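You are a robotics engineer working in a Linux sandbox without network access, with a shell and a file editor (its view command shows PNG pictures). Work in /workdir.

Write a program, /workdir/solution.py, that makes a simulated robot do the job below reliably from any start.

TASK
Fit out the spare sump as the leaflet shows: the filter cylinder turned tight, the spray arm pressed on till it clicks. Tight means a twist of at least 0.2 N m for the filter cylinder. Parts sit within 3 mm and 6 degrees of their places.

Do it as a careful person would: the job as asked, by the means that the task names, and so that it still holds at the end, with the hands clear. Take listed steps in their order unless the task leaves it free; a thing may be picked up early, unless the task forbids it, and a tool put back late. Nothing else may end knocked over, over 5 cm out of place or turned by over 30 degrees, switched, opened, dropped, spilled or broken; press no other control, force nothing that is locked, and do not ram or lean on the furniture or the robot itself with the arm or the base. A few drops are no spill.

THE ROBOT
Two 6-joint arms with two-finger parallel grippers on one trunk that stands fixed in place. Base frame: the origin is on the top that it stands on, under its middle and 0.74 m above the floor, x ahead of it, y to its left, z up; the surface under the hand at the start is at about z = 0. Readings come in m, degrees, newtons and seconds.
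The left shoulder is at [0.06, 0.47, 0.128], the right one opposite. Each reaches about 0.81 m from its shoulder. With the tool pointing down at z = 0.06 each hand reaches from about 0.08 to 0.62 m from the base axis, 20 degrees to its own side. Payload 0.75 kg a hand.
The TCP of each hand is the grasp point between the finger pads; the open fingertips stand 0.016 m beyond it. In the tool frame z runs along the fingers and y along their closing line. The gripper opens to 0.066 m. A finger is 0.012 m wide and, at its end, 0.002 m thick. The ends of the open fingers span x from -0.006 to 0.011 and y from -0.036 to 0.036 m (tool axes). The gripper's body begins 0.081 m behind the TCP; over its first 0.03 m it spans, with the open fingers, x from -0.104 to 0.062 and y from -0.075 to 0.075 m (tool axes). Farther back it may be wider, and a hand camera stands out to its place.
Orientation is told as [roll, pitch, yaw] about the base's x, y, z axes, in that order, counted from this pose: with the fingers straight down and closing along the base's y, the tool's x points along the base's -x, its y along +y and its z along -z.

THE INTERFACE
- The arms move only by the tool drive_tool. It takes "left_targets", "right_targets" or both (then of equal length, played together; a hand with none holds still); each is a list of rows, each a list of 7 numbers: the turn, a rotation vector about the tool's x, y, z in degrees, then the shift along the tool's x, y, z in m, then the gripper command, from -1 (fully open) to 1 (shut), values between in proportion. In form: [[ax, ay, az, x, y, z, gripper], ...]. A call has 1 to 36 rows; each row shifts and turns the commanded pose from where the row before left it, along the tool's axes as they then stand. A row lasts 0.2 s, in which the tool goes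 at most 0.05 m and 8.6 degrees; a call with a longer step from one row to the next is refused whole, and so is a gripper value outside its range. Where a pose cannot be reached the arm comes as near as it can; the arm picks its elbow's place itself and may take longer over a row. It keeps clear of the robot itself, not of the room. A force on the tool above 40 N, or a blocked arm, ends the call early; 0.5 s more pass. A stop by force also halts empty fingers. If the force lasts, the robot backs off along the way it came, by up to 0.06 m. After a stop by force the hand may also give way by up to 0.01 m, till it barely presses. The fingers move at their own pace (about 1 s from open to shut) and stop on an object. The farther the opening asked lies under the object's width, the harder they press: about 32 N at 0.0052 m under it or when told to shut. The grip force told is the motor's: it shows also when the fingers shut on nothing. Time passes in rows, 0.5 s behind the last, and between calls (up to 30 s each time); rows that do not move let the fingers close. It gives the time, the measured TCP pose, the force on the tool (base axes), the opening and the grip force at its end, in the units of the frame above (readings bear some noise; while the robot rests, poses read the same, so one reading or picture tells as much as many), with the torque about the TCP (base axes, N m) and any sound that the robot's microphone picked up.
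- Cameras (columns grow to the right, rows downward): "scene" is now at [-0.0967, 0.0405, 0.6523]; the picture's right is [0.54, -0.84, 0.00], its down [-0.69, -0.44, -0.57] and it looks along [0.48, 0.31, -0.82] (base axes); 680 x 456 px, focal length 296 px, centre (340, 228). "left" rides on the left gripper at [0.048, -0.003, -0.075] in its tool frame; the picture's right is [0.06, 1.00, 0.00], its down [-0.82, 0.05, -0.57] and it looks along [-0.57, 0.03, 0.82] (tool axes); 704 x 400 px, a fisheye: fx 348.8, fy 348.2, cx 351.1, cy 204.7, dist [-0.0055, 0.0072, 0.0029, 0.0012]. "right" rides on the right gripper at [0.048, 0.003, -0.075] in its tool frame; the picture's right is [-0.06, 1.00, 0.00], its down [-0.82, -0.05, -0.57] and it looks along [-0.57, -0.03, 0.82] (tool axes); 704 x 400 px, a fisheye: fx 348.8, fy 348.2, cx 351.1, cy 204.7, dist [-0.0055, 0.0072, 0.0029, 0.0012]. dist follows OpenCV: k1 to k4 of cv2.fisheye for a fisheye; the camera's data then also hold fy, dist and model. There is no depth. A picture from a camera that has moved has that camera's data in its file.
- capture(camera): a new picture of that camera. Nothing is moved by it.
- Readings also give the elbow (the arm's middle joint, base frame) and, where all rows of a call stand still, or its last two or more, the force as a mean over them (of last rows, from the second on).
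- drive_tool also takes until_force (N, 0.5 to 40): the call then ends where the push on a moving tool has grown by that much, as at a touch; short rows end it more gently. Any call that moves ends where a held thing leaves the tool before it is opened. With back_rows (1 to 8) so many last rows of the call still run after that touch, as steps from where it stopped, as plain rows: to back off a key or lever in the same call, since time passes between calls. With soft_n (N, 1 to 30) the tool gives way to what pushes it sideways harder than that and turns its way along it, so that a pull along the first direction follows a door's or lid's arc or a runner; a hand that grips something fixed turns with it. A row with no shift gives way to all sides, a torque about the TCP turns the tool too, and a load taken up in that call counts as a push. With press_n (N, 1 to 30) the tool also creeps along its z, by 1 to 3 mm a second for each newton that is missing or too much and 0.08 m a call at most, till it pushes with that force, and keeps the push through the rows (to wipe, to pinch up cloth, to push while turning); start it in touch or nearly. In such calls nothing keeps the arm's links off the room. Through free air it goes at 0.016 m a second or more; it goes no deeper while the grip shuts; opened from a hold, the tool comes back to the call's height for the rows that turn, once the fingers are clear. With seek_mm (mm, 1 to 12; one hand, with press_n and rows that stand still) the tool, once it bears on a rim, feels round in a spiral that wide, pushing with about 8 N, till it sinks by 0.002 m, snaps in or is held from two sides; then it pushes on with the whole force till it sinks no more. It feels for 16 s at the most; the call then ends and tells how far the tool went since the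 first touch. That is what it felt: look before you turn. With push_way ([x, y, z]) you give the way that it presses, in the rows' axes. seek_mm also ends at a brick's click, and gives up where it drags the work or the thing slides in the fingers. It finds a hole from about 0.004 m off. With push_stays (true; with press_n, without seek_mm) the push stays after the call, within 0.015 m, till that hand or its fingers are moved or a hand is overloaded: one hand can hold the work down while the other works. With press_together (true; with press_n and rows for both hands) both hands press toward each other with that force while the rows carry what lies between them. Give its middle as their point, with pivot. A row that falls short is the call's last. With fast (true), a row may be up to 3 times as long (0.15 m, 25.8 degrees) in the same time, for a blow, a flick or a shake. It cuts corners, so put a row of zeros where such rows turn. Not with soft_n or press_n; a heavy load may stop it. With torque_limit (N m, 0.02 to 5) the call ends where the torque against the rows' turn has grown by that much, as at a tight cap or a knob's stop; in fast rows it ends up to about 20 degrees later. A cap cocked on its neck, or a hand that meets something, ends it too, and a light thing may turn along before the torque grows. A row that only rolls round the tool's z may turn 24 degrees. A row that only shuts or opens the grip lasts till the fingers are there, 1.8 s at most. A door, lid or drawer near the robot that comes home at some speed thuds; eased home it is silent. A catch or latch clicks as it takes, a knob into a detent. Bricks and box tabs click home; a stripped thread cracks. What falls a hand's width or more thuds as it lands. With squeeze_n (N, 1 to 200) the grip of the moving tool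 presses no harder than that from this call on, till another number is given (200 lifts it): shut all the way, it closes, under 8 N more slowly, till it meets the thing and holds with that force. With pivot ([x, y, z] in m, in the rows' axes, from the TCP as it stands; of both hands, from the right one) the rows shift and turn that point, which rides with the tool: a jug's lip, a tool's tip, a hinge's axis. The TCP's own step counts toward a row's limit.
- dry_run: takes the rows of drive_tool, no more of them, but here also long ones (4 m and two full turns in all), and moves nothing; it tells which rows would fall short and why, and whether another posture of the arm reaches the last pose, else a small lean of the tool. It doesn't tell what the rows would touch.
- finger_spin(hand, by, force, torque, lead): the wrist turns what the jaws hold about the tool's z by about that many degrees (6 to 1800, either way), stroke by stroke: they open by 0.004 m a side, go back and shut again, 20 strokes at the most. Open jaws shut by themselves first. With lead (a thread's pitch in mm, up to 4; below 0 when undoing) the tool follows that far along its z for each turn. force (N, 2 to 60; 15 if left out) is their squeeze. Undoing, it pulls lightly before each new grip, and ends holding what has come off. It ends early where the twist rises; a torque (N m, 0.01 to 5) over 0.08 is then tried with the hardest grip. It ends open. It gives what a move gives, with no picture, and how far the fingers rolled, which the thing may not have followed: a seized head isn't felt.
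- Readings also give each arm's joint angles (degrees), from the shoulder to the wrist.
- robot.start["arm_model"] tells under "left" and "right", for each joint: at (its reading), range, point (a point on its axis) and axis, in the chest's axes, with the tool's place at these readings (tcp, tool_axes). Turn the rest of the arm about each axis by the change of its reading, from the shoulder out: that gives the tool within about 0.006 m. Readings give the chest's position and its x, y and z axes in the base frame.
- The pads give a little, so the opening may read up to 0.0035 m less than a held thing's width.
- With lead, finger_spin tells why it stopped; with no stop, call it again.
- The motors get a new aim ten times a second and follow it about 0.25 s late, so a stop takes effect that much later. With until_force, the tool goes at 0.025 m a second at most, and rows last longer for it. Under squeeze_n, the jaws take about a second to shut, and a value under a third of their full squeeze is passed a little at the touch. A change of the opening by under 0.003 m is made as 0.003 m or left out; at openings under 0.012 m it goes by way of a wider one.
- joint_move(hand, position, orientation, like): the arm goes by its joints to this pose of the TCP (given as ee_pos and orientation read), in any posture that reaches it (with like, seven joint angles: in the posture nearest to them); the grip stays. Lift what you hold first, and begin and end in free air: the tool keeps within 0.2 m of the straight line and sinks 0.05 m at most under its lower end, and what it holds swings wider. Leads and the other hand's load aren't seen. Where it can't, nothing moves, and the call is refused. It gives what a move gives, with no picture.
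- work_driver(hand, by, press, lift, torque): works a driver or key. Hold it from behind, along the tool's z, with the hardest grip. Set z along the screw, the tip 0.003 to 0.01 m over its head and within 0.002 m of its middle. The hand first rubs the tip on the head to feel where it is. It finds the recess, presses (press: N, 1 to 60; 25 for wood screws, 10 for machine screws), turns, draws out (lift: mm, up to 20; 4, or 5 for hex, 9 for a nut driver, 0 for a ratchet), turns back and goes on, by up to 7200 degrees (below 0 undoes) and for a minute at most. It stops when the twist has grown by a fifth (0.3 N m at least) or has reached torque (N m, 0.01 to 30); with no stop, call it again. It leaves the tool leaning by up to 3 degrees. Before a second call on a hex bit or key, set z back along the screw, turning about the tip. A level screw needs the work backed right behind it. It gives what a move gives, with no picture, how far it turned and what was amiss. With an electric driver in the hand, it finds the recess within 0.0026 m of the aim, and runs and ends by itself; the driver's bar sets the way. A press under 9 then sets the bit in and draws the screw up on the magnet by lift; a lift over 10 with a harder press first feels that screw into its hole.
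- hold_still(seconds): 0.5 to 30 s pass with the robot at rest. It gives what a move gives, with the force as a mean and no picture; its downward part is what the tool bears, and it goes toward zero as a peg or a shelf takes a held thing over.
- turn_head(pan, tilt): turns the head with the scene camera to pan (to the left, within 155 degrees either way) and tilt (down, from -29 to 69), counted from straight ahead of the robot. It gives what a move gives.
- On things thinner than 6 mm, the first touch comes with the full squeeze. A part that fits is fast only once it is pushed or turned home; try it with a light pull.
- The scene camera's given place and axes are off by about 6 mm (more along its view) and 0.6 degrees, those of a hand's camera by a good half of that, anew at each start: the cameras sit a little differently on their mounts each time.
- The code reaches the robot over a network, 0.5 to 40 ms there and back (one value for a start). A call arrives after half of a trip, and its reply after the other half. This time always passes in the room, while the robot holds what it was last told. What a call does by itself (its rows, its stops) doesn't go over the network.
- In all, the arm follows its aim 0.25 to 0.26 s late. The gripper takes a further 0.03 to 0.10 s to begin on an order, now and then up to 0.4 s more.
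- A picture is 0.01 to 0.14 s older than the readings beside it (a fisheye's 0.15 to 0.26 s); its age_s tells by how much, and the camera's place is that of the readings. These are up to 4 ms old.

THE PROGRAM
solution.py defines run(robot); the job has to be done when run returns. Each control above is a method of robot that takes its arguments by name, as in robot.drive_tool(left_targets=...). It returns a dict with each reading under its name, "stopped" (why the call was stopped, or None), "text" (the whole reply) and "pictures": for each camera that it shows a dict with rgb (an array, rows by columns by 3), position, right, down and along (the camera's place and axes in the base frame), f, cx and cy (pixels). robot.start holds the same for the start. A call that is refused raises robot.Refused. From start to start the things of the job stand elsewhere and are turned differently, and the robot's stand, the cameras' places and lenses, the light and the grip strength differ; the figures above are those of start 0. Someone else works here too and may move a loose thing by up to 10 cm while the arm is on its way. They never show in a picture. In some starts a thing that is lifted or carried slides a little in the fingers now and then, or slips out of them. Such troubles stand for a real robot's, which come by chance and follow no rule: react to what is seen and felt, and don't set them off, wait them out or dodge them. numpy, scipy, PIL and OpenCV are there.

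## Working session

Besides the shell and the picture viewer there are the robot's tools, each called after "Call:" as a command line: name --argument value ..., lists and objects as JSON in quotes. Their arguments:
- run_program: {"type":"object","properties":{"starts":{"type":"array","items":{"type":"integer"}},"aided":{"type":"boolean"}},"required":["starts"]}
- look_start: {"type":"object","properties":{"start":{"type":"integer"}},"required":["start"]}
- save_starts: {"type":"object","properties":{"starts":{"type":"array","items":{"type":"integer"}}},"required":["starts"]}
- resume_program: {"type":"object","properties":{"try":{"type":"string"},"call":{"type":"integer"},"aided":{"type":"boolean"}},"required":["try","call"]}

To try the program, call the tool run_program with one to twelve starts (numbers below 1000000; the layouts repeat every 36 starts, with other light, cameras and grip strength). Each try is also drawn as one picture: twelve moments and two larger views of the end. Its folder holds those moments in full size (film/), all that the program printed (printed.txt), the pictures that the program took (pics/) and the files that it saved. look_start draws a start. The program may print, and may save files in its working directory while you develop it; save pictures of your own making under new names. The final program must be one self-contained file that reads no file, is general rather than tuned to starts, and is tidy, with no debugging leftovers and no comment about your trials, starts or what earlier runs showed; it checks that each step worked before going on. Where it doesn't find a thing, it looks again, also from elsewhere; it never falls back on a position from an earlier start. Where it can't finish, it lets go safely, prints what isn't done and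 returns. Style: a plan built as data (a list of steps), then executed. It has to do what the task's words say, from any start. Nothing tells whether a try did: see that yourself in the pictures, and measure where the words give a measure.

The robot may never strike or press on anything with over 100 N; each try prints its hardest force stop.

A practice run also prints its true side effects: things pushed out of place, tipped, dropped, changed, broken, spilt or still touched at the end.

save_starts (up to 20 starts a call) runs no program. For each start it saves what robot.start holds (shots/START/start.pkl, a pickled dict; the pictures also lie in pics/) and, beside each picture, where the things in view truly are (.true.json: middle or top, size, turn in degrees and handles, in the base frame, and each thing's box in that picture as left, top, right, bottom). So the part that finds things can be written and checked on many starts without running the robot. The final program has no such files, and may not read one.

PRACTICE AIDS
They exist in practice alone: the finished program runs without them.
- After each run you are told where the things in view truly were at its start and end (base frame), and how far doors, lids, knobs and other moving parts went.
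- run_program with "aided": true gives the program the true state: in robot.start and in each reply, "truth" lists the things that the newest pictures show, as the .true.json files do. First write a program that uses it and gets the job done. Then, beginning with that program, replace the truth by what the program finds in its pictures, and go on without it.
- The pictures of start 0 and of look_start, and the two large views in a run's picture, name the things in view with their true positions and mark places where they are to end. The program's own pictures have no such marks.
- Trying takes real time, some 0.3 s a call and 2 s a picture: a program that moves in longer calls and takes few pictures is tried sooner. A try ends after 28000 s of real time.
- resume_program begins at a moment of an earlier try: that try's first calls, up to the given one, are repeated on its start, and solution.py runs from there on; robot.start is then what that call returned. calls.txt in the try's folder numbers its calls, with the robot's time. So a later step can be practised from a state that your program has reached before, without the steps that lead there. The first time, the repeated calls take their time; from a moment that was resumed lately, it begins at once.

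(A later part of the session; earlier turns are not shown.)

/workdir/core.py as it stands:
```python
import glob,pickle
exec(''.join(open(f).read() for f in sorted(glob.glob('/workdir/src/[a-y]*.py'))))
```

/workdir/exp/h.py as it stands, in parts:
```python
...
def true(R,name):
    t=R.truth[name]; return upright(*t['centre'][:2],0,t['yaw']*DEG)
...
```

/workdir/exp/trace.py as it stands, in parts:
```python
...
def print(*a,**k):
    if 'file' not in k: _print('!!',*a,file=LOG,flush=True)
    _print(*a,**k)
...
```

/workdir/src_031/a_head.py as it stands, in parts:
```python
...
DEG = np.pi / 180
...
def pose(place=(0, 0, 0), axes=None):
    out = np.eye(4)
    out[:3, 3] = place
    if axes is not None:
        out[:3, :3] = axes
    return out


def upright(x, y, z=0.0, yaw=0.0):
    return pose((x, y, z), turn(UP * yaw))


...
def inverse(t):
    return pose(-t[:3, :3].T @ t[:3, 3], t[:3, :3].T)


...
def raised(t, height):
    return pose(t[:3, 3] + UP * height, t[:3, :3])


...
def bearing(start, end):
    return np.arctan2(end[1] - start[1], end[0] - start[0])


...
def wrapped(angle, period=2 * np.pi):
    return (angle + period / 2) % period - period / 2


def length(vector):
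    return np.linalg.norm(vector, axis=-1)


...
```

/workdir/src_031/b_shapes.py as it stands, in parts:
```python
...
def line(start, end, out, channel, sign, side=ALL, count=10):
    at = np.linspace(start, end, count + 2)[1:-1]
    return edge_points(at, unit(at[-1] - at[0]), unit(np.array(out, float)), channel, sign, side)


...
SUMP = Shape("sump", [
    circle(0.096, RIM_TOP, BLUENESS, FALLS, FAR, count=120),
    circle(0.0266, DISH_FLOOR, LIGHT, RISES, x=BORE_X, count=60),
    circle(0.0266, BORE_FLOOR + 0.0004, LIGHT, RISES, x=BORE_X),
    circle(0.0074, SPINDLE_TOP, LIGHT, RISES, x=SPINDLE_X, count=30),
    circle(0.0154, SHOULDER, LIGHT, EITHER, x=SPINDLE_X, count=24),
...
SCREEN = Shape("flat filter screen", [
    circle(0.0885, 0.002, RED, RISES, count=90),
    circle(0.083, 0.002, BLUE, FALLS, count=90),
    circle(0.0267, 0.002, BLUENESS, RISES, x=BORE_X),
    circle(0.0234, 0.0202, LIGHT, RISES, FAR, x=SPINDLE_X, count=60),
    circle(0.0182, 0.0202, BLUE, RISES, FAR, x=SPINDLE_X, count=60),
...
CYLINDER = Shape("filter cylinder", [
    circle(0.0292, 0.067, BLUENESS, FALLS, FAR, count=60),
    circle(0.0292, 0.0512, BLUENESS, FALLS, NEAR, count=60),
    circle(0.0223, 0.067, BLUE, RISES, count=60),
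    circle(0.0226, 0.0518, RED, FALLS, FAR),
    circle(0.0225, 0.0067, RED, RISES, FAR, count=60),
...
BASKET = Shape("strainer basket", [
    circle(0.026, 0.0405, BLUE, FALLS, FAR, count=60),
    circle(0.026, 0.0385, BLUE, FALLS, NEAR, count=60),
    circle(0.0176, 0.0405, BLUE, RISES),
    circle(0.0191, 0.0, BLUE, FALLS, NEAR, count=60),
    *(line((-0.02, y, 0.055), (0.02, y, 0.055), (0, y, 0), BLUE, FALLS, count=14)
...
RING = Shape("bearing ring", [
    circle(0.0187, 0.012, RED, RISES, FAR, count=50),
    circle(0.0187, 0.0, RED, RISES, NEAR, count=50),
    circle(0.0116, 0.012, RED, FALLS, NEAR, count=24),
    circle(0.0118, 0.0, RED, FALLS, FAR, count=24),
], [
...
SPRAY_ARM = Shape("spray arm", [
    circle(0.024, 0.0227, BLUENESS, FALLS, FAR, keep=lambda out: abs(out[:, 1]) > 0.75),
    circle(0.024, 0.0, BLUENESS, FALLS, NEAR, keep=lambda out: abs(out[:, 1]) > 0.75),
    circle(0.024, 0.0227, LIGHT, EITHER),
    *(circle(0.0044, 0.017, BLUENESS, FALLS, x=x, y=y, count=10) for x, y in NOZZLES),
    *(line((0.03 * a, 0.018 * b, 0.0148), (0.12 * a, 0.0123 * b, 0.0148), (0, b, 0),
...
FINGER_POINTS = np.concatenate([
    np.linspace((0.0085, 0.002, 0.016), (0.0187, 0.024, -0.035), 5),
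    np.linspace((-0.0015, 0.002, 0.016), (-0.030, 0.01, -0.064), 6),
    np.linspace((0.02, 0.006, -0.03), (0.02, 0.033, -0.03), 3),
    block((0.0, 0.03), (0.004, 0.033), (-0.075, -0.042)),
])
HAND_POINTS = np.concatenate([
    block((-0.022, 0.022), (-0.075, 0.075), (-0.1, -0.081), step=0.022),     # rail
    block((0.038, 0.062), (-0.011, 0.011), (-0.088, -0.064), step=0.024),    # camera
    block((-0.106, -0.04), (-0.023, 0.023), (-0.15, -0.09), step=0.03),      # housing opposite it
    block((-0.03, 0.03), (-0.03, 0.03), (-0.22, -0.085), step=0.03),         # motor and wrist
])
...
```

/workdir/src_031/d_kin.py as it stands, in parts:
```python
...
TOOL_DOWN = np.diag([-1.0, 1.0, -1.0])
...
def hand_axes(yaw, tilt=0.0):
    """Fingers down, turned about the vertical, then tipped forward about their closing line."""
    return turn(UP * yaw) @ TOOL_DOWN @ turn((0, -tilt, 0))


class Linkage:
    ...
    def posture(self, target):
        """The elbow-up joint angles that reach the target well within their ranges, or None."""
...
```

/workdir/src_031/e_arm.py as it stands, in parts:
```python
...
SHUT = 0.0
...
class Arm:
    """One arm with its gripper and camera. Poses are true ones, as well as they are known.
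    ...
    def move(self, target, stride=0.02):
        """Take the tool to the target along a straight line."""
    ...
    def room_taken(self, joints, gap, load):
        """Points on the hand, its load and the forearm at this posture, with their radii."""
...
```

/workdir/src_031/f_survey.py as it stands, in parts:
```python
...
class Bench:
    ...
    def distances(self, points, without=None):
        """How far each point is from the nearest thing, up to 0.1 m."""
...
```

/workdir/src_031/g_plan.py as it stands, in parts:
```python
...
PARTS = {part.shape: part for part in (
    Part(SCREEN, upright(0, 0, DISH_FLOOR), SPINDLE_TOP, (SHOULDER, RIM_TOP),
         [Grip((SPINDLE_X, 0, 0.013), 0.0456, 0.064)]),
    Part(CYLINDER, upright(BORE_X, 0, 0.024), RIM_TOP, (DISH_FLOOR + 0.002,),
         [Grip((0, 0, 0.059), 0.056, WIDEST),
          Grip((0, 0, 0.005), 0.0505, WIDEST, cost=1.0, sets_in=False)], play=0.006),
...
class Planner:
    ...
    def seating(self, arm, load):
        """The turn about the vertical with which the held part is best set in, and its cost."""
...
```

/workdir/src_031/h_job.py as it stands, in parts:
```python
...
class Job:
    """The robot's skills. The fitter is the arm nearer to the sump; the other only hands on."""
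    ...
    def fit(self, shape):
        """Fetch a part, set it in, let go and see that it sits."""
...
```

```bash
cd /workdir && cat > plansim.py <<'E'
"""Offline: play the plan with perfect arms and eyes, and report the least clearance of every path."""
from core import *
import sys,time,os
np.set_printoptions(suppress=True,linewidth=200)
SH={s.name:s for s in PARTS}; SH['sump']=SUMP
class R:
    Refused=KeyError
LOGS=[]; CUR={}
def clearance(job,arm,q,without):
    pts,rad=arm.room_taken(q,max(arm.gap,arm.opening) if arm.load is None else arm.gap,arm.load)
    # only leaflets and clutter and loose things (not the sump and what is fitted when setting in)
    b=job.bench; keep=b.places
    b.places={s:p for s,p in keep.items() if s is not without and (CUR.get('kind')=='route' or (s is not SUMP and s not in b.fitted))}
    c=b.distances(pts,without)-rad; b.places=keep
    return c.min(),int(c.argmin())
def follow(arm,path):
    job=CUR['job']; w=arm.load.shape if arm.load else CUR.get('shape')
    cs=[clearance(job,arm,q,w) for q in path]
    i=int(np.argmin([c[0] for c in cs]))
    LOGS.append((CUR.get('shape'),CUR.get('kind','move'),arm.side,cs[i][0],cs[i][1],i,len(path),cs[0][0],cs[-1][0],arm.load is not None))
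    arm.told_joints=path[-1]; arm.told_tool=arm.aim=arm.tool
Arm.follow=follow
Arm.settle=lambda a,t,within=0: a.move(t)
Arm.picture=lambda a: None
Arm.locate=lambda a,*x,**k: None
def lower(a,line,floor,*x,**k):
    t=line.copy(); t[2,3]=floor+0.015; a.move(t); return True
Arm.lower=lower
def set_opening(a,o):
    a.opening=o; a.gap=CUR['hold'].grip.width if o==SHUT and 'hold' in CUR else o
Arm.set_opening=set_opening
Job.sight=lambda j,arm,shape,*x,**k: j.bench.places[shape]
Job.watch_load=lambda *a: None
Job.see_sump=lambda j,*a,**k: j.fitter.sump
Job.sits=lambda j,*a: (True,None)
_travel=Job.travel
def travel(j,arm,goal):
    CUR['kind']='route'; arm.gap=arm.opening if arm.load is None else arm.gap
    try: _travel(j,arm,goal)
    finally: CUR['kind']='move'
Job.travel=travel
_take=Job.take
def take(j,shape,hold):
    CUR['hold']=hold; T=j.bench.places[shape]@hold.tool
    CUR['holds'].append(f"{shape.name[-6:]}:{hold.arm.side[0]} w{hold.grip.width*1e3:.0f} y{np.degrees(wrapped(np.arctan2(T[1,1],T[0,1])-np.pi/2)):.0f} t{-np.degrees(np.arcsin(T[2,0])):.0f} c{hold.cost:.1f}")
    _take(j,shape,hold)
Job.take=take
def set_in(j):
    arm,part=j.fitter,PARTS[j.fitter.load.shape]
    seat=part.seat@upright(0,0,0,j.planner.seating(arm,arm.load)[0])
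    at=lambda h: raised(arm.sump@seat,h-seat[2,3])@inverse(arm.load.place)
    j.travel(arm,at(part.clear+0.025)); arm.move(at(seat[2,3]))
Job.set_in=set_in
def load(k):
    r=R(); r.start=pickle.load(open(f'shots/{k}/start.pkl','rb')); r.start.setdefault('text','')
    j=Job(r); CUR['job']=j; CUR['holds']=[]
    L,P,C=pickle.load(open(f'bench/{k}.pkl','rb'))
    j.bench.leaflets=L; j.bench.places={SH[n]:p for n,p in P.items()}; j.bench.clutter=cKDTree(C)
    sump=j.bench.places[SUMP]
    j.fitter=min(j.arms,key=lambda a: length(a.linkage.shoulder-sump[:3,3])); j.fitter.sump=sump
    for a in j.arms:
        o=np.sign(a.linkage.shoulder[1]); a.told_joints=a.linkage.posture(pose((0.26,o*0.54,0.30),hand_axes(o*20*DEG)))
    j.fitter.told_joints=j.fitter.linkage.posture(upright(*sump[:2,3],0.2,bearing(j.fitter.linkage.shoulder,sump[:3,3]))@pose((-0.04,0,0),TOOL_DOWN))
    return j
def play(j,only=None):
    LOGS.clear(); notes=[]
    for sh in (SCREEN,CYLINDER,BASKET,RING,SPRAY_ARM):
        CUR['shape']=sh
        if only is not None and sh is not only:
            j.bench.places[sh]=j.fitter.sump@PARTS[sh].seat; j.bench.fitted.append(sh); continue
        for attempt in range(3):
            try: j.fit(sh); break
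            except Trouble as t: notes.append(str(t))
        if only is not None: break
    return notes
def show(tag,notes,t,limit=0.008):
    bad=[l for l in LOGS if l[3]<limit]
    if bad or notes:
        print(tag,f'{t:.0f}s',notes,[h for h in CUR['holds'] if any(h.startswith(l[0].name[-6:]) for l in bad)])
        for l in bad: print(f'      {l[0].name[-6:]} {l[1]} {l[2]} min {l[3]*1e3:.0f} pt{l[4]} at {l[5]}/{l[6]} ends {l[7]*1e3:.0f} {l[8]*1e3:.0f} load{int(l[9])}',flush=True)
if __name__=='__main__':
    ks=[int(a) for a in sys.argv[1:]] or [k for k in range(36) if os.path.exists(f'bench/{k}.pkl')]
    for k in ks:
        j=load(k); t=time.time(); notes=play(j); show(k,notes,time.time()-t)
    print('hand pts',len(HAND_POINTS),'fingers',2*len(FINGER_POINTS))
E
export OMP_NUM_THREADS=1 OPENBLAS_NUM_THREADS=1; (timeout 560 python3 plansim.py $(seq 0 17) > o1.txt 2>&1 & timeout 560 python3 plansim.py 18 19 20 21 $(seq 23 35) > o2.txt 2>&1; wait); cat o1.txt o2.txt
```

```text
10 21s [] ['linder:r w56 y15 t6 c1.2']
      linder route right min 3 pt33 at 2/3 ends 19 3 load0
      linder move right min 3 pt32 at 0/3 ends 3 4 load0
      linder move right min 5 pt32 at 0/2 ends 5 6 load0
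      linder move right min 6 pt32 at 0/1 ends 6 6 load0
      linder move right min 6 pt32 at 0/3 ends 6 7 load0
      linder move right min 5 pt171 at 2/3 ends 8 5 load0
      linder move right min 5 pt171 at 0/1 ends 5 5 load0
14 35s [] ['g ring:r w36 y12 t20 c50.1', 'g ring:r w36 y180 t-0 c0.0']
      g ring route right min -13 pt17 at 2/3 ends 14 -13 load0
      g ring move right min -17 pt32 at 1/3 ends -16 -15 load0
      g ring move right min -15 pt32 at 0/2 ends -15 -14 load0
      g ring move right min -14 pt32 at 0/1 ends -14 -14 load0
      g ring move right min -13 pt32 at 0/3 ends -13 -11 load0
      g ring move right min -10 pt171 at 2/3 ends -10 -10 load0
      g ring move right min -10 pt171 at 0/1 ends -10 -10 load0
      g ring move right min -8 pt32 at 5/6 ends -8 -8 load1
      g ring route right min -5 pt32 at 0/22 ends -5 47 load1
hand pts 146 fingers 100
30 27s [] ['basket:r w51 y-86 t-6 c4.0', 'basket:r w11 y150 t-0 c0.0']
      basket route right min 2 pt76 at 14/16 ends 25 11 load0
      basket move right min 4 pt252 at 1/2 ends 7 4 load0
      basket move right min 4 pt252 at 0/1 ends 4 4 load0
      basket move right min 4 pt251 at 2/3 ends 4 4 load0
      basket move right min 3 pt251 at 2/3 ends 4 3 load0
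      basket move right min 3 pt251 at 0/1 ends 3 3 load0
      basket move right min 4 pt433 at 0/6 ends 4 8 load1
      basket route right min -4 pt76 at 1/23 ends 5 64 load1
32 30s [] ['basket:r w51 y34 t6 c3.5', 'basket:r w11 y150 t-0 c0.0']
      basket route right min -4 pt241 at 17/21 ends 40 -0 load0
      basket move right min -0 pt63 at 1/3 ends 1 1 load0
      basket move right min -0 pt62 at 0/2 ends -0 1 load0
      basket move right min 1 pt62 at 0/1 ends 1 1 load0
      basket move right min 1 pt62 at 0/3 ends 1 2 load0
      basket move right min 2 pt62 at 0/3 ends 2 3 load0
      basket move right min 3 pt62 at 0/1 ends 3 3 load0
      basket move right min 3 pt62 at 5/6 ends 3 3 load1
      basket route right min -2 pt64 at 2/20 ends 6 62 load1
Traceback (most recent call last):
  File "/workdir/plansim.py", line 84, in <module>
    j=load(k); t=time.time(); notes=play(j); show(k,notes,time.time()-t)
  File "/workdir/plansim.py", line 59, in load
    sump=j.bench.places[SUMP]
         ~~~~~~~~~~~~~~^^^^^^
KeyError: Shape(name='sump', edges=array([([ 0.0959671 ,  0.00251299,  0.0785    ], [-0.02617695,  0.99965732,  0.        ], [ 0.99965732,  0.02617695,  0.        ], 1, -1, -1),
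       ([ 0.09570406,  0.00753207,  0.0785    ], [-0.0784591 ,  0.99691733,  0.        ], [ 0.99691733,  0.0784591 ,  0.        ], 1, -1, -1),
       ([ 0.09517871,  0.01253051,  0.0785    ], [-0.13052619,  0.99144486,  0.        ], [ 0.99144486,  0.13052619,  0.        ], 1, -1, -1),
       ([ 0.09439247,  0.01749461,  0.0785    ], [-0.18223553,  0.98325491,  0.        ], [ 0.98325491,  0.18223553,  0.        ], 1, -1, -1),
       ([ 0.09334751,  0.02241075,  0.0785    ], [-0.23344536,  0.97236992,  0.        ], [ 0.97236992,  0.23344536,  0.        ], 1, -1, -1),
       ([ 0.09204669,  0.02726547,  0.0785    ], [-0.28401534,  0.95881973,  0.        ], [ 0.95881973,  0.28401534,  0.        ], 1, -1, -1),
       ([ 0.09049358,  0.03204546,  0.0785    ], [-0.33380686,  0.94264149,  0.        ], [ 0.94264149,  0.33380686,  0.        ], 1, -1, -1),
       ([ 0.08869244,  0.03673761,  0.0785    ], [-0.38268343,  0.92387953,  0.        ], [ 0.92387953,  0.38268343,  0.        ], 1, -1, -1),
       ([ 0.08664819,  0.04132907,  0.0785    ], [-0.4305111 ,  0.90258528,  0.        ], [ 0.90258528,  0.4305111 ,  0.        ], 1, -1, -1),
       ([ 0.08436644,  0.04580724,  0.0785    ], [-0.47715876,  0.87881711,  0.        ], [ 0.87881711,  0.47715876,  0.        ], 1, -1, -1),
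       ([ 0.08185346,  0.05015986,  0.0785    ], [-0.52249856,  0.85264016,  0.        ], [ 0.85264016,  0.52249856,  0.        ], 1, -1, -1),
       ([ 0.07911611,  0.054375  ,  0.0785    ], [-0.56640624,  0.82412619,  0.        ], [ 0.82412619,  0.56640624,  0.        ], 1, -1, -1),
       ([ 0.07616192,  0.0584411 ,  0.0785    ], [-0.60876143,  0.79335334,  0.        ], [ 0.79335334,  0.60876143,  0.        ], 1, -1, -1),
       ([ 0.07299897,  0.06234701,  0.0785    ], [-0.64944805,  0.76040597,  0.        ], [ 0.76040597,  0.64944805,  0.        ], 1, -1, -1),
       ([ 0.06963594,  0.06608204,  0.0785    ], [-0.68835458,  0.72537437,  0.        ], [ 0.72537437,  0.68835458,  0.        ], 1, -1, -1),
       ([ 0.06608204,  0.06963594,  0.0785    ], [-0.72537437,  0.68835458,  0.        ], [ 0.68835458,  0.72537437,  0.        ], 1, -1, -1),
       ([ 0.06234701,  0.07299897,  0.0785    ], [-0.76040597,  0.64944805,  0.        ], [ 0.64944805,  0.76040597,  0.        ], 1, -1, -1),
       ([ 0.0584411 ,  0.07616192,  0.0785    ], [-0.79335334,  0.60876143,  0.        ], [ 0.60876143,  0.79335334,  0.        ], 1, -1, -1),
       ([ 0.054375  ,  0.07911611,  0.0785    ], [-0.82412619,  0.56640624,  0.        ], [ 0.56640624,  0.82412619,  0.        ], 1, -1, -1),
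       ([ 0.05015986,  0.08185346,  0.0785    ], [-0.85264016,  0.52249856,  0.        ], [ 0.52249856,  0.85264016,  0.        ], 1, -1, -1),
       ([ 0.04580724,  0.08436644,  0.0785    ], [-0.87881711,  0.47715876,  0.        ], [ 0.47715876,  0.87881711,  0.        ], 1, -1, -1),
       ([ 0.04132907,  0.08664819,  0.0785    ], [-0.90258528,  0.4305111 ,  0.        ], [ 0.4305111 ,  0.90258528,  0.        ], 1, -1, -1),
       ([ 0.03673761,  0.08869244,  0.0785    ], [-0.92387953,  0.38268343,  0.        ], [ 0.38268343,  0.92387953,  0.        ], 1, -1, -1),
       ([ 0.03204546,  0.09049358,  0.0785    ], [-0.94264149,  0.33380686,  0.        ], [ 0.33380686,  0.94264149,  0.        ], 1, -1, -1),
       ([ 0.02726547,  0.09204669,  0.0785    ], [-0.95881973,  0.28401534,  0.        ], [ 0.28401534,  0.95881973,  0.        ], 1, -1, -1),
       ([ 0.02241075,  0.09334751,  0.0785    ], [-0.97236992,  0.23344536,  0.        ], [ 0.23344536,  0.97236992,  0.        ], 1, -1, -1),
       ([ 0.01749461,  0.09439247,  0.0785    ], [-0.98325491,  0.18223553,  0.        ], [ 0.18223553,  0.98325491,  0.        ], 1, -1, -1),
       ([ 0.01253051,  0.09517871,  0.0785    ], [-0.99144486,  0.13052619,  0.        ], [ 0.13052619,  0.99144486,  0.        ], 1, -1, -1),
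       ([ 0.00753207,  0.09570406,  0.0785    ], [-0.99691733,  0.0784591 ,  0.        ], [ 0.0784591 ,  0.99691733,  0.        ], 1, -1, -1),
       ([ 0.00251299,  0.0959671 ,  0.0785    ], [-0.99965732,  0.02617695,  0.        ], [ 0.02617695,  0.99965732,  0.        ], 1, -1, -1),
       ([-0.00251299,  0.0959671 ,  0.0785    ], [-0.99965732, -0.02617695,  0.        ], [-0.02617695,  0.99965732,  0.        ], 1, -1, -1),
       ([-0.00753207,  0.09570406,  0.0785    ], [-0.99691733, -0.0784591 ,  0.        ], [-0.0784591 ,  0.99691733,  0.        ], 1, -1, -1),
       ([-0.01253051,  0.09517871,  0.0785    ], [-0.99144486, -0.13052619,  0.        ], [-0.13052619,  0.99144486,  0.        ], 1, -1, -1),
       ([-0.01749461,  0.09439247,  0.0785    ], [-0.98325491, -0.18223553,  0.        ], [-0.18223553,  0.98325491,  0.        ], 1, -1, -1),
       ([-0.02241075,  0.09334751,  0.0785    ], [-0.97236992, -0.23344536,  0.        ], [-0.23344536,  0.97236992,  0.        ], 1, -1, -1),
       ([-0.02726547,  0.09204669,  0.0785    ], [-0.95881973, -0.28401534,  0.        ], [-0.28401534,  0.95881973,  0.        ], 1, -1, -1),
       ([-0.03204546,  0.09049358,  0.0785    ], [-0.94264149, -0.33380686,  0.        ], [-0.33380686,  0.94264149,  0.        ], 1, -1, -1),
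       ([-0.03673761,  0.08869244,  0.0785    ], [-0.92387953, -0.38268343,  0.        ], [-0.38268343,  0.92387953,  0.        ], 1, -1, -1),
       ([-0.04132907,  0.08664819,  0.0785    ], [-0.90258528, -0.4305111 ,  0.        ], [-0.4305111 ,  0.90258528,  0.        ], 1, -1, -1),
       ([-0.04580724,  0.08436644,  0.0785    ], [-0.87881711, -0.47715876,  0.        ], [-0.47715876,  0.87881711,  0.        ], 1, -1, -1),
       ([-0.05015986,  0.08185346,  0.0785    ], [-0.85264016, -0.52249856,  0.        ], [-0.52249856,  0.85264016,  0.        ], 1, -1, -1),
       ([-0.054375  ,  0.07911611,  0.0785    ], [-0.82412619, -0.56640624,  0.        ], [-0.56640624,  0.82412619,  0.        ], 1, -1, -1),
       ([-0.0584411 ,  0.07616192,  0.0785    ], [-0.79335334, -0.60876143,  0.        ], [-0.60876143,  0.79335334,  0.        ], 1, -1, -1),
       ([-0.06234701,  0.07299897,  0.0785    ], [-0.76040597, -0.64944805,  0.        ], [-0.64944805,  0.76040597,  0.        ], 1, -1, -1),
       ([-0.06608204,  0.06963594,  0.0785    ], [-0.72537437, -0.68835458,  0.        ], [-0.68835458,  0.72537437,  0.        ], 1, -1, -1),
       ([-0.06963594,  0.06608204,  0.0785    ], [-0.68835458, -0.72537437,  0.        ], [-0.72537437,  0.68835458,  0.        ], 1, -1, -1),
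       ([-0.07299897,  0.06234701,  0.0785    ], [-0.64944805, -0.76040597,  0.        ], [-0.76040597,  0.64944805,  0.        ], 1, -1, -1),
       ([-0.07616192,  0.0584411 ,  0.0785    ], [-0.60876143, -0.79335334,  0.        ], [-0.79335334,  0.60876143,  0.        ], 1, -1, -1),
       ([-0.07911611,  0.054375  ,  0.0785    ], [-0.56640624, -0.82412619,  0.        ], [-0.82412619,  0.56640624,  0.        ], 1, -1, -1),
       ([-0.08185346,  0.05015986,  0.0785    ], [-0.52249856, -0.85264016,  0.        ], [-0.85264016,  0.52249856,  0.        ], 1, -1, -1),
       ([-0.08436644,  0.04580724,  0.0785    ], [-0.47715876, -0.87881711,  0.        ], [-0.87881711,  0.47715876,  0.        ], 1, -1, -1),
       ([-0.08664819,  0.04132907,  0.0785    ], [-0.4305111 , -0.90258528,  0.        ], [-0.90258528,  0.4305111 ,  0.        ], 1, -1, -1),
       ([-0.08869244,  0.03673761,  0.0785    ], [-0.38268343, -0.92387953,  0.        ], [-0.92387953,  0.38268343,  0.        ], 1, -1, -1),
       ([-0.09049358,  0.03204546,  0.0785    ], [-0.33380686, -0.94264149,  0.        ], [-0.94264149,  0.33380686,  0.        ], 1, -1, -1),
       ([-0.09204669,  0.02726547,  0.0785    ], [-0.28401534, -0.95881973,  0.        ], [-0.95881973,  0.28401534,  0.        ], 1, -1, -1),
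       ([-0.09334751,  0.02241075,  0.0785    ], [-0.23344536, -0.97236992,  0.        ], [-0.97236992,  0.23344536,  0.        ], 1, -1, -1),
       ([-0.09439247,  0.01749461,  0.0785    ], [-0.18223553, -0.98325491,  0.        ], [-0.98325491,  0.18223553,  0.        ], 1, -1, -1),
       ([-0.09517871,  0.01253051,  0.0785    ], [-0.13052619, -0.99144486,  0.        ], [-0.99144486,  0.13052619,  0.        ], 1, -1, -1),
       ([-0.09570406,  0.00753207,  0.0785    ], [-0.0784591 , -0.99691733,  0.        ], [-0.99691733,  0.0784591 ,  0.        ], 1, -1, -1),
       ([-0.0959671 ,  0.00251299,  0.0785    ], [-0.02617695, -0.99965732,  0.        ], [-0.99965732,  0.02617695,  0.        ], 1, -1, -1),
       ([-0.0959671 , -0.00251299,  0.0785    ], [ 0.02617695, -0.99965732,  0.        ], [-0.99965732, -0.02617695,  0.        ], 1, -1, -1),
       ([-0.09570406, -0.00753207,  0.0785    ], [ 0.0784591 , -0.99691733,  0.        ], [-0.99691733, -0.0784591 ,  0.        ], 1, -1, -1),
       ([-0.09517871, -0.01253051,  0.0785    ], [ 0.13052619, -0.99144486,  0.        ], [-0.99144486, -0.13052619,  0.        ], 1, -1, -1),
       ([-0.09439247, -0.01749461,  0.0785    ], [ 0.18223553, -0.98325491,  0.        ], [-0.98325491, -0.18223553,  0.        ], 1, -1, -1),
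       ([-0.09334751, -0.02241075,  0.0785    ], [ 0.23344536, -0.97236992,  0.        ], [-0.97236992, -0.23344536,  0.        ], 1, -1, -1),
       ([-0.09204669, -0.02726547,  0.0785    ], [ 0.28401534, -0.95881973,  0.        ], [-0.95881973, -0.28401534,  0.        ], 1, -1, -1),
       ([-0.09049358, -0.03204546,  0.0785    ], [ 0.33380686, -0.94264149,  0.        ], [-0.94264149, -0.33380686,  0.        ], 1, -1, -1),
       ([-0.08869244, -0.03673761,  0.0785    ], [ 0.38268343, -0.92387953,  0.        ], [-0.92387953, -0.38268343,  0.        ], 1, -1, -1),
       ([-0.08664819, -0.04132907,  0.0785    ], [ 0.4305111 , -0.90258528,  0.        ], [-0.90258528, -0.4305111 ,  0.        ], 1, -1, -1),
       ([-0.08436644, -0.04580724,  0.0785    ], [ 0.47715876, -0.87881711,  0.        ], [-0.87881711, -0.47715876,  0.        ], 1, -1, -1),
       ([-0.08185346, -0.05015986,  0.0785    ], [ 0.52249856, -0.85264016,  0.        ], [-0.85264016, -0.52249856,  0.        ], 1, -1, -1),
       ([-0.07911611, -0.054375  ,  0.0785    ], [ 0.56640624, -0.82412619,  0.        ], [-0.82412619, -0.56640624,  0.        ], 1, -1, -1),
       ([-0.07616192, -0.0584411 ,  0.0785    ], [ 0.60876143, -0.79335334,  0.        ], [-0.79335334, -0.60876143,  0.        ], 1, -1, -1),
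       ([-0.07299897, -0.06234701,  0.0785    ], [ 0.64944805, -0.76040597,  0.        ], [-0.76040597, -0.64944805,  0.        ], 1, -1, -1),
       ([-0.06963594, -0.06608204,  0.0785    ], [ 0.68835458, -0.72537437,  0.        ], [-0.72537437, -0.68835458,  0.        ], 1, -1, -1),
       ([-0.06608204, -0.06963594,  0.0785    ], [ 0.72537437, -0.68835458,  0.        ], [-0.68835458, -0.72537437,  0.        ], 1, -1, -1),
       ([-0.06234701, -0.07299897,  0.0785    ], [ 0.76040597, -0.64944805,  0.        ], [-0.64944805, -0.76040597,  0.        ], 1, -1, -1),
       ([-0.0584411 , -0.07616192,  0.0785    ], [ 0.79335334, -0.60876143,  0.        ], [-0.60876143, -0.79335334,  0.        ], 1, -1, -1),
       ([-0.054375  , -0.07911611,  0.0785    ], [ 0.82412619, -0.56640624,  0.        ], [-0.56640624, -0.82412619,  0.        ], 1, -1, -1),
       ([-0.05015986, -0.08185346,  0.0785    ], [ 0.85264016, -0.52249856,  0.        ], [-0.52249856, -0.85264016,  0.        ], 1, -1, -1),
       ([-0.04580724, -0.08436644,  0.0785    ], [ 0.87881711, -0.47715876,  0.        ], [-0.47715876, -0.87881711,  0.        ], 1, -1, -1),
       ([-0.04132907, -0.08664819,  0.0785    ], [ 0.90258528, -0.4305111 ,  0.        ], [-0.4305111 , -0.90258528,  0.        ], 1, -1, -1),
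       ([-0.03673761, -0.08869244,  0.0785    ], [ 0.92387953, -0.38268343,  0.        ], [-0.38268343, -0.92387953,  0.        ], 1, -1, -1),
       ([-0.03204546, -0.09049358,  0.0785    ], [ 0.94264149, -0.33380686,  0.        ], [-0.33380686, -0.94264149,  0.        ], 1, -1, -1),
       ([-0.02726547, -0.09204669,  0.0785    ], [ 0.95881973, -0.28401534,  0.        ], [-0.28401534, -0.95881973,  0.        ], 1, -1, -1),
       ([-0.02241075, -0.09334751,  0.0785    ], [ 0.97236992, -0.23344536,  0.        ], [-0.23344536, -0.97236992,  0.        ], 1, -1, -1),
       ([-0.01749461, -0.09439247,  0.0785    ], [ 0.98325491, -0.18223553,  0.        ], [-0.18223553, -0.98325491,  0.        ], 1, -1, -1),
       ([-0.01253051, -0.09517871,  0.0785    ], [ 0.99144486, -0.13052619,  0.        ], [-0.13052619, -0.99144486,  0.        ], 1, -1, -1),
< truncated lines 133-489 >
...1,  2),
       ([ 0.05673992, -0.02067208,  0.072     ], [ 0.77714596,  0.62932039, -0.        ], [ 0.62932039, -0.77714596,  0.        ], 0,  1,  2),
       ([ 0.05880904, -0.01880904,  0.072     ], [ 0.70710678,  0.70710678, -0.        ], [ 0.70710678, -0.70710678,  0.        ], 0,  1,  2),
       ([ 0.06067208, -0.01673992,  0.072     ], [ 0.62932039,  0.77714596, -0.        ], [ 0.77714596, -0.62932039,  0.        ], 0,  1,  2),
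       ([ 0.06230864, -0.0144874 ,  0.072     ], [ 0.54463904,  0.83867057, -0.        ], [ 0.83867057, -0.54463904,  0.        ], 0,  1,  2),
       ([ 0.06370077, -0.01207615,  0.072     ], [ 0.4539905 ,  0.89100652, -0.        ], [ 0.89100652, -0.4539905 ,  0.        ], 0,  1,  2),
       ([ 0.06483324, -0.00953259,  0.072     ], [ 0.35836795,  0.93358043, -0.        ], [ 0.93358043, -0.35836795,  0.        ], 0,  1,  2),
       ([ 0.06569363, -0.00688459,  0.072     ], [ 0.25881905,  0.96592583, -0.        ], [ 0.96592583, -0.25881905,  0.        ], 0,  1,  2),
       ([ 0.06627251, -0.00416116,  0.072     ], [ 0.15643447,  0.98768834, -0.        ], [ 0.98768834, -0.15643447,  0.        ], 0,  1,  2),
       ([ 0.06656355, -0.00139214,  0.072     ], [ 0.05233596,  0.99862953, -0.        ], [ 0.99862953, -0.05233596,  0.        ], 0,  1,  2),
       ([ 0.066518  ,  0.00208701,  0.0224    ], [-0.0784591 ,  0.99691733,  0.        ], [ 0.99691733,  0.0784591 ,  0.        ], 0,  1,  2),
       ([ 0.06586504,  0.00620965,  0.0224    ], [-0.23344536,  0.97236992,  0.        ], [ 0.97236992,  0.23344536,  0.        ], 0,  1,  2),
       ([ 0.0645752 ,  0.01017938,  0.0224    ], [-0.38268343,  0.92387953,  0.        ], [ 0.92387953,  0.38268343,  0.        ], 0,  1,  2),
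       ([ 0.06268023,  0.01389846,  0.0224    ], [-0.52249856,  0.85264016,  0.        ], [ 0.85264016,  0.52249856,  0.        ], 0,  1,  2),
       ([ 0.0602268 ,  0.01727532,  0.0224    ], [-0.64944805,  0.76040597,  0.        ], [ 0.76040597,  0.64944805,  0.        ], 0,  1,  2),
       ([ 0.05727532,  0.0202268 ,  0.0224    ], [-0.76040597,  0.64944805,  0.        ], [ 0.64944805,  0.76040597,  0.        ], 0,  1,  2),
       ([ 0.05389846,  0.02268023,  0.0224    ], [-0.85264016,  0.52249856,  0.        ], [ 0.52249856,  0.85264016,  0.        ], 0,  1,  2),
       ([ 0.05017938,  0.0245752 ,  0.0224    ], [-0.92387953,  0.38268343,  0.        ], [ 0.38268343,  0.92387953,  0.        ], 0,  1,  2),
       ([ 0.04620965,  0.02586504,  0.0224    ], [-0.97236992,  0.23344536,  0.        ], [ 0.23344536,  0.97236992,  0.        ], 0,  1,  2),
       ([ 0.04208701,  0.026518  ,  0.0224    ], [-0.99691733,  0.0784591 ,  0.        ], [ 0.0784591 ,  0.99691733,  0.        ], 0,  1,  2),
       ([ 0.03791299,  0.026518  ,  0.0224    ], [-0.99691733, -0.0784591 ,  0.        ], [-0.0784591 ,  0.99691733,  0.        ], 0,  1,  2),
       ([ 0.03379035,  0.02586504,  0.0224    ], [-0.97236992, -0.23344536,  0.        ], [-0.23344536,  0.97236992,  0.        ], 0,  1,  2),
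       ([ 0.02982062,  0.0245752 ,  0.0224    ], [-0.92387953, -0.38268343,  0.        ], [-0.38268343,  0.92387953,  0.        ], 0,  1,  2),
       ([ 0.02610154,  0.02268023,  0.0224    ], [-0.85264016, -0.52249856,  0.        ], [-0.52249856,  0.85264016,  0.        ], 0,  1,  2),
       ([ 0.02272468,  0.0202268 ,  0.0224    ], [-0.76040597, -0.64944805,  0.        ], [-0.64944805,  0.76040597,  0.        ], 0,  1,  2),
       ([ 0.0197732 ,  0.01727532,  0.0224    ], [-0.64944805, -0.76040597,  0.        ], [-0.76040597,  0.64944805,  0.        ], 0,  1,  2),
       ([ 0.01731977,  0.01389846,  0.0224    ], [-0.52249856, -0.85264016,  0.        ], [-0.85264016,  0.52249856,  0.        ], 0,  1,  2),
       ([ 0.0154248 ,  0.01017938,  0.0224    ], [-0.38268343, -0.92387953,  0.        ], [-0.92387953,  0.38268343,  0.        ], 0,  1,  2),
       ([ 0.01413496,  0.00620965,  0.0224    ], [-0.23344536, -0.97236992,  0.        ], [-0.97236992,  0.23344536,  0.        ], 0,  1,  2),
       ([ 0.013482  ,  0.00208701,  0.0224    ], [-0.0784591 , -0.99691733,  0.        ], [-0.99691733,  0.0784591 ,  0.        ], 0,  1,  2),
       ([ 0.013482  , -0.00208701,  0.0224    ], [ 0.0784591 , -0.99691733,  0.        ], [-0.99691733, -0.0784591 ,  0.        ], 0,  1,  2),
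       ([ 0.01413496, -0.00620965,  0.0224    ], [ 0.23344536, -0.97236992,  0.        ], [-0.97236992, -0.23344536,  0.        ], 0,  1,  2),
       ([ 0.0154248 , -0.01017938,  0.0224    ], [ 0.38268343, -0.92387953,  0.        ], [-0.92387953, -0.38268343,  0.        ], 0,  1,  2),
       ([ 0.01731977, -0.01389846,  0.0224    ], [ 0.52249856, -0.85264016,  0.        ], [-0.85264016, -0.52249856,  0.        ], 0,  1,  2),
       ([ 0.0197732 , -0.01727532,  0.0224    ], [ 0.64944805, -0.76040597,  0.        ], [-0.76040597, -0.64944805,  0.        ], 0,  1,  2),
       ([ 0.02272468, -0.0202268 ,  0.0224    ], [ 0.76040597, -0.64944805,  0.        ], [-0.64944805, -0.76040597,  0.        ], 0,  1,  2),
       ([ 0.02610154, -0.02268023,  0.0224    ], [ 0.85264016, -0.52249856,  0.        ], [-0.52249856, -0.85264016,  0.        ], 0,  1,  2),
       ([ 0.02982062, -0.0245752 ,  0.0224    ], [ 0.92387953, -0.38268343,  0.        ], [-0.38268343, -0.92387953,  0.        ], 0,  1,  2),
       ([ 0.03379035, -0.02586504,  0.0224    ], [ 0.97236992, -0.23344536,  0.        ], [-0.23344536, -0.97236992,  0.        ], 0,  1,  2),
       ([ 0.03791299, -0.026518  ,  0.0224    ], [ 0.99691733, -0.0784591 ,  0.        ], [-0.0784591 , -0.99691733,  0.        ], 0,  1,  2),
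       ([ 0.04208701, -0.026518  ,  0.0224    ], [ 0.99691733,  0.0784591 , -0.        ], [ 0.0784591 , -0.99691733,  0.        ], 0,  1,  2),
       ([ 0.04620965, -0.02586504,  0.0224    ], [ 0.97236992,  0.23344536, -0.        ], [ 0.23344536, -0.97236992,  0.        ], 0,  1,  2),
       ([ 0.05017938, -0.0245752 ,  0.0224    ], [ 0.92387953,  0.38268343, -0.        ], [ 0.38268343, -0.92387953,  0.        ], 0,  1,  2),
       ([ 0.05389846, -0.02268023,  0.0224    ], [ 0.85264016,  0.52249856, -0.        ], [ 0.52249856, -0.85264016,  0.        ], 0,  1,  2),
       ([ 0.05727532, -0.0202268 ,  0.0224    ], [ 0.76040597,  0.64944805, -0.        ], [ 0.64944805, -0.76040597,  0.        ], 0,  1,  2),
       ([ 0.0602268 , -0.01727532,  0.0224    ], [ 0.64944805,  0.76040597, -0.        ], [ 0.76040597, -0.64944805,  0.        ], 0,  1,  2),
       ([ 0.06268023, -0.01389846,  0.0224    ], [ 0.52249856,  0.85264016, -0.        ], [ 0.85264016, -0.52249856,  0.        ], 0,  1,  2),
       ([ 0.0645752 , -0.01017938,  0.0224    ], [ 0.38268343,  0.92387953, -0.        ], [ 0.92387953, -0.38268343,  0.        ], 0,  1,  2),
       ([ 0.06586504, -0.00620965,  0.0224    ], [ 0.23344536,  0.97236992, -0.        ], [ 0.97236992, -0.23344536,  0.        ], 0,  1,  2),
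       ([ 0.066518  , -0.00208701,  0.0224    ], [ 0.0784591 ,  0.99691733, -0.        ], [ 0.99691733, -0.0784591 ,  0.        ], 0,  1,  2),
       ([-0.03264054,  0.00077351,  0.145     ], [-0.10452846,  0.9945219 ,  0.        ], [ 0.9945219 ,  0.10452846,  0.        ], 0,  1,  2),
       ([-0.03296218,  0.00228673,  0.145     ], [-0.30901699,  0.95105652,  0.        ], [ 0.95105652,  0.30901699,  0.        ], 0,  1,  2),
       ([-0.03359141,  0.0037    ,  0.145     ], [-0.5       ,  0.8660254 ,  0.        ], [ 0.8660254 ,  0.5       ,  0.        ], 0,  1,  2),
       ([-0.03450073,  0.00495157,  0.145     ], [-0.66913061,  0.74314483,  0.        ], [ 0.74314483,  0.66913061,  0.        ], 0,  1,  2),
       ([-0.03565039,  0.00598673,  0.145     ], [-0.80901699,  0.58778525,  0.        ], [ 0.58778525,  0.80901699,  0.        ], 0,  1,  2),
       ([-0.03699015,  0.00676024,  0.145     ], [-0.91354546,  0.40673664,  0.        ], [ 0.40673664,  0.91354546,  0.        ], 0,  1,  2),
       ([-0.03846145,  0.00723829,  0.145     ], [-0.9781476 ,  0.20791169,  0.        ], [ 0.20791169,  0.9781476 ,  0.        ], 0,  1,  2),
       ([-0.04      ,  0.0074    ,  0.145     ], [-1.        ,  0.        ,  0.        ], [ 0.        ,  1.        ,  0.        ], 0,  1,  2),
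       ([-0.04153855,  0.00723829,  0.145     ], [-0.9781476 , -0.20791169,  0.        ], [-0.20791169,  0.9781476 ,  0.        ], 0,  1,  2),
       ([-0.04300985,  0.00676024,  0.145     ], [-0.91354546, -0.40673664,  0.        ], [-0.40673664,  0.91354546,  0.        ], 0,  1,  2),
       ([-0.04434961,  0.00598673,  0.145     ], [-0.80901699, -0.58778525,  0.        ], [-0.58778525,  0.80901699,  0.        ], 0,  1,  2),
       ([-0.04549927,  0.00495157,  0.145     ], [-0.66913061, -0.74314483,  0.        ], [-0.74314483,  0.66913061,  0.        ], 0,  1,  2),
       ([-0.04640859,  0.0037    ,  0.145     ], [-0.5       , -0.8660254 ,  0.        ], [-0.8660254 ,  0.5       ,  0.        ], 0,  1,  2),
       ([-0.04703782,  0.00228673,  0.145     ], [-0.30901699, -0.95105652,  0.        ], [-0.95105652,  0.30901699,  0.        ], 0,  1,  2),
       ([-0.04735946,  0.00077351,  0.145     ], [-0.10452846, -0.9945219 ,  0.        ], [-0.9945219 ,  0.10452846,  0.        ], 0,  1,  2),
       ([-0.04735946, -0.00077351,  0.145     ], [ 0.10452846, -0.9945219 ,  0.        ], [-0.9945219 , -0.10452846,  0.        ], 0,  1,  2),
       ([-0.04703782, -0.00228673,  0.145     ], [ 0.30901699, -0.95105652,  0.        ], [-0.95105652, -0.30901699,  0.        ], 0,  1,  2),
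       ([-0.04640859, -0.0037    ,  0.145     ], [ 0.5       , -0.8660254 ,  0.        ], [-0.8660254 , -0.5       ,  0.        ], 0,  1,  2),
       ([-0.04549927, -0.00495157,  0.145     ], [ 0.66913061, -0.74314483,  0.        ], [-0.74314483, -0.66913061,  0.        ], 0,  1,  2),
       ([-0.04434961, -0.00598673,  0.145     ], [ 0.80901699, -0.58778525,  0.        ], [-0.58778525, -0.80901699,  0.        ], 0,  1,  2),
       ([-0.04300985, -0.00676024,  0.145     ], [ 0.91354546, -0.40673664,  0.        ], [-0.40673664, -0.91354546,  0.        ], 0,  1,  2),
       ([-0.04153855, -0.00723829,  0.145     ], [ 0.9781476 , -0.20791169,  0.        ], [-0.20791169, -0.9781476 ,  0.        ], 0,  1,  2),
       ([-0.04      , -0.0074    ,  0.145     ], [ 1.        , -0.        ,  0.        ], [-0.        , -1.        ,  0.        ], 0,  1,  2),
       ([-0.03846145, -0.00723829,  0.145     ], [ 0.9781476 ,  0.20791169, -0.        ], [ 0.20791169, -0.9781476 ,  0.        ], 0,  1,  2),
       ([-0.03699015, -0.00676024,  0.145     ], [ 0.91354546,  0.40673664, -0.        ], [ 0.40673664, -0.91354546,  0.        ], 0,  1,  2),
       ([-0.03565039, -0.00598673,  0.145     ], [ 0.80901699,  0.58778525, -0.        ], [ 0.58778525, -0.80901699,  0.        ], 0,  1,  2),
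       ([-0.03450073, -0.00495157,  0.145     ], [ 0.66913061,  0.74314483, -0.        ], [ 0.74314483, -0.66913061,  0.        ], 0,  1,  2),
       ([-0.03359141, -0.0037    ,  0.145     ], [ 0.5       ,  0.8660254 , -0.        ], [ 0.8660254 , -0.5       ,  0.        ], 0,  1,  2),
       ([-0.03296218, -0.00228673,  0.145     ], [ 0.30901699,  0.95105652, -0.        ], [ 0.95105652, -0.30901699,  0.        ], 0,  1,  2),
       ([-0.03264054, -0.00077351,  0.145     ], [ 0.10452846,  0.9945219 , -0.        ], [ 0.9945219 , -0.10452846,  0.        ], 0,  1,  2),
       ([-0.02473175,  0.0020101 ,  0.116     ], [-0.13052619,  0.99144486,  0.        ], [ 0.99144486,  0.13052619,  0.        ], 0,  0,  2),
       ([-0.02577226,  0.00589332,  0.116     ], [-0.38268343,  0.92387953,  0.        ], [ 0.92387953,  0.38268343,  0.        ], 0,  0,  2),
       ([-0.02778236,  0.00937493,  0.116     ], [-0.60876143,  0.79335334,  0.        ], [ 0.79335334,  0.60876143,  0.        ], 0,  0,  2),
       ([-0.03062507,  0.01221764,  0.116     ], [-0.79335334,  0.60876143,  0.        ], [ 0.60876143,  0.79335334,  0.        ], 0,  0,  2),
       ([-0.03410668,  0.01422774,  0.116     ], [-0.92387953,  0.38268343,  0.        ], [ 0.38268343,  0.92387953,  0.        ], 0,  0,  2),
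       ([-0.0379899 ,  0.01526825,  0.116     ], [-0.99144486,  0.13052619,  0.        ], [ 0.13052619,  0.99144486,  0.        ], 0,  0,  2),
       ([-0.0420101 ,  0.01526825,  0.116     ], [-0.99144486, -0.13052619,  0.        ], [-0.13052619,  0.99144486,  0.        ], 0,  0,  2),
       ([-0.04589332,  0.01422774,  0.116     ], [-0.92387953, -0.38268343,  0.        ], [-0.38268343,  0.92387953,  0.        ], 0,  0,  2),
       ([-0.04937493,  0.01221764,  0.116     ], [-0.79335334, -0.60876143,  0.        ], [-0.60876143,  0.79335334,  0.        ], 0,  0,  2),
       ([-0.05221764,  0.00937493,  0.116     ], [-0.60876143, -0.79335334,  0.        ], [-0.79335334,  0.60876143,  0.        ], 0,  0,  2),
       ([-0.05422774,  0.00589332,  0.116     ], [-0.38268343, -0.92387953,  0.        ], [-0.92387953,  0.38268343,  0.        ], 0,  0,  2),
       ([-0.05526825,  0.0020101 ,  0.116     ], [-0.13052619, -0.99144486,  0.        ], [-0.99144486,  0.13052619,  0.        ], 0,  0,  2),
       ([-0.05526825, -0.0020101 ,  0.116     ], [ 0.13052619, -0.99144486,  0.        ], [-0.99144486, -0.13052619,  0.        ], 0,  0,  2),
       ([-0.05422774, -0.00589332,  0.116     ], [ 0.38268343, -0.92387953,  0.        ], [-0.92387953, -0.38268343,  0.        ], 0,  0,  2),
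       ([-0.05221764, -0.00937493,  0.116     ], [ 0.60876143, -0.79335334,  0.        ], [-0.79335334, -0.60876143,  0.        ], 0,  0,  2),
       ([-0.04937493, -0.01221764,  0.116     ], [ 0.79335334, -0.60876143,  0.        ], [-0.60876143, -0.79335334,  0.        ], 0,  0,  2),
       ([-0.04589332, -0.01422774,  0.116     ], [ 0.92387953, -0.38268343,  0.        ], [-0.38268343, -0.92387953,  0.        ], 0,  0,  2),
       ([-0.0420101 , -0.01526825,  0.116     ], [ 0.99144486, -0.13052619,  0.        ], [-0.13052619, -0.99144486,  0.        ], 0,  0,  2),
       ([-0.0379899 , -0.01526825,  0.116     ], [ 0.99144486,  0.13052619, -0.        ], [ 0.13052619, -0.99144486,  0.        ], 0,  0,  2),
       ([-0.03410668, -0.01422774,  0.116     ], [ 0.92387953,  0.38268343, -0.        ], [ 0.38268343, -0.92387953,  0.        ], 0,  0,  2),
       ([-0.03062507, -0.01221764,  0.116     ], [ 0.79335334,  0.60876143, -0.        ], [ 0.60876143, -0.79335334,  0.        ], 0,  0,  2),
       ([-0.02778236, -0.00937493,  0.116     ], [ 0.60876143,  0.79335334, -0.        ], [ 0.79335334, -0.60876143,  0.        ], 0,  0,  2),
       ([-0.02577226, -0.00589332,  0.116     ], [ 0.38268343,  0.92387953, -0.        ], [ 0.92387953, -0.38268343,  0.        ], 0,  0,  2),
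       ([-0.02473175, -0.0020101 ,  0.116     ], [ 0.13052619,  0.99144486, -0.        ], [ 0.99144486, -0.13052619,  0.        ], 0,  0,  2)],
      dtype=[('at', '<f8', (3,)), ('along', '<f8', (3,)), ('out', '<f8', (3,)), ('channel', '<i8'), ('sign', '<i8'), ('side', '<i8')]))
```

```bash
cd /workdir && python3 - <<'E' 2>&1 | cut -c1-250
import pickle,json,glob
for k in (33,34,35):
    L,P,C=pickle.load(open(f'bench/{k}.pkl','rb')); print(k,len(L),list(P))
t=json.load(open(glob.glob('shots/32/pics/*scene*.true.json')[0]))
print(type(t)); 
for x in (t if isinstance(t,list) else t.get('things',t)):
    if any(w in x['name'] for w in ('leaflet','basket','sump')): print(x)
E
grep SURVEY runs/031_start106/log.txt runs/031_start107/log.txt | cut -c1-330
```

```text
33 3 ['sump', 'flat filter screen', 'spray arm', 'filter cylinder', 'strainer basket', 'bearing ring']
34 2 ['sump', 'flat filter screen', 'spray arm', 'filter cylinder', 'strainer basket', 'bearing ring']
35 3 []
<class 'dict'>
{'name': 'strainer basket', 'centre': [0.608, -0.337, 0.028], 'size': [0.052, 0.052, 0.055], 'yaw': 151.0, 'tilt': 0, 'foot_top_z': [0.0, 0.055], 'box': [471, 137, 492, 158]}
runs/031_start106/log.txt: #5 SURVEY [('leaf', 425, -301, 0), ('leaf', 527, 260, 0), ('sump', 325, 243, -90), ('scre', 340, 443, 36), ('arm', 354, 85, 0), ('cyli', 512, -21, 0), ('bask', 368, -65, 24), ('ring', 156, 45, 0)]
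runs/031_start106/log.txt: #42 SURVEY [('leaf', 431, -314, 0), ('leaf', 533, 250, 0), ('leaf', 464, -736, 0), ('sump', 328, 232, -89), ('scre', 341, 428, 36), ('arm', 357, 76, 0), ('cyli', 516, -35, 0), ('bask', 371, -77, 15), ('ring', 159, 32, 0)]
runs/031_start106/log.txt: #63 SURVEY [('leaf', 431, -314, 0), ('leaf', 530, 250, 0), ('sump', 329, 232, -89), ('scre', 337, 424, 30), ('arm', 360, 76, 0), ('cyli', 516, -34, 0), ('bask', 371, -77, 15), ('ring', 159, 32, 0)]
runs/031_start107/log.txt: #5 SURVEY [('leaf', 427, -606, 0), ('leaf', 520, -31, -4), ('leaf', 544, 644, 1)]
runs/031_start107/log.txt: #8 SURVEY [('leaf', 517, -31, -4), ('leaf', 536, 644, 1), ('sump', 327, -61, -90), ('scre', 232, 152, 102), ('arm', 320, -196, 2), ('cyli', 124, -297, 0), ('bask', 368, -329, -22), ('ring', 231, -269, 0)]
```

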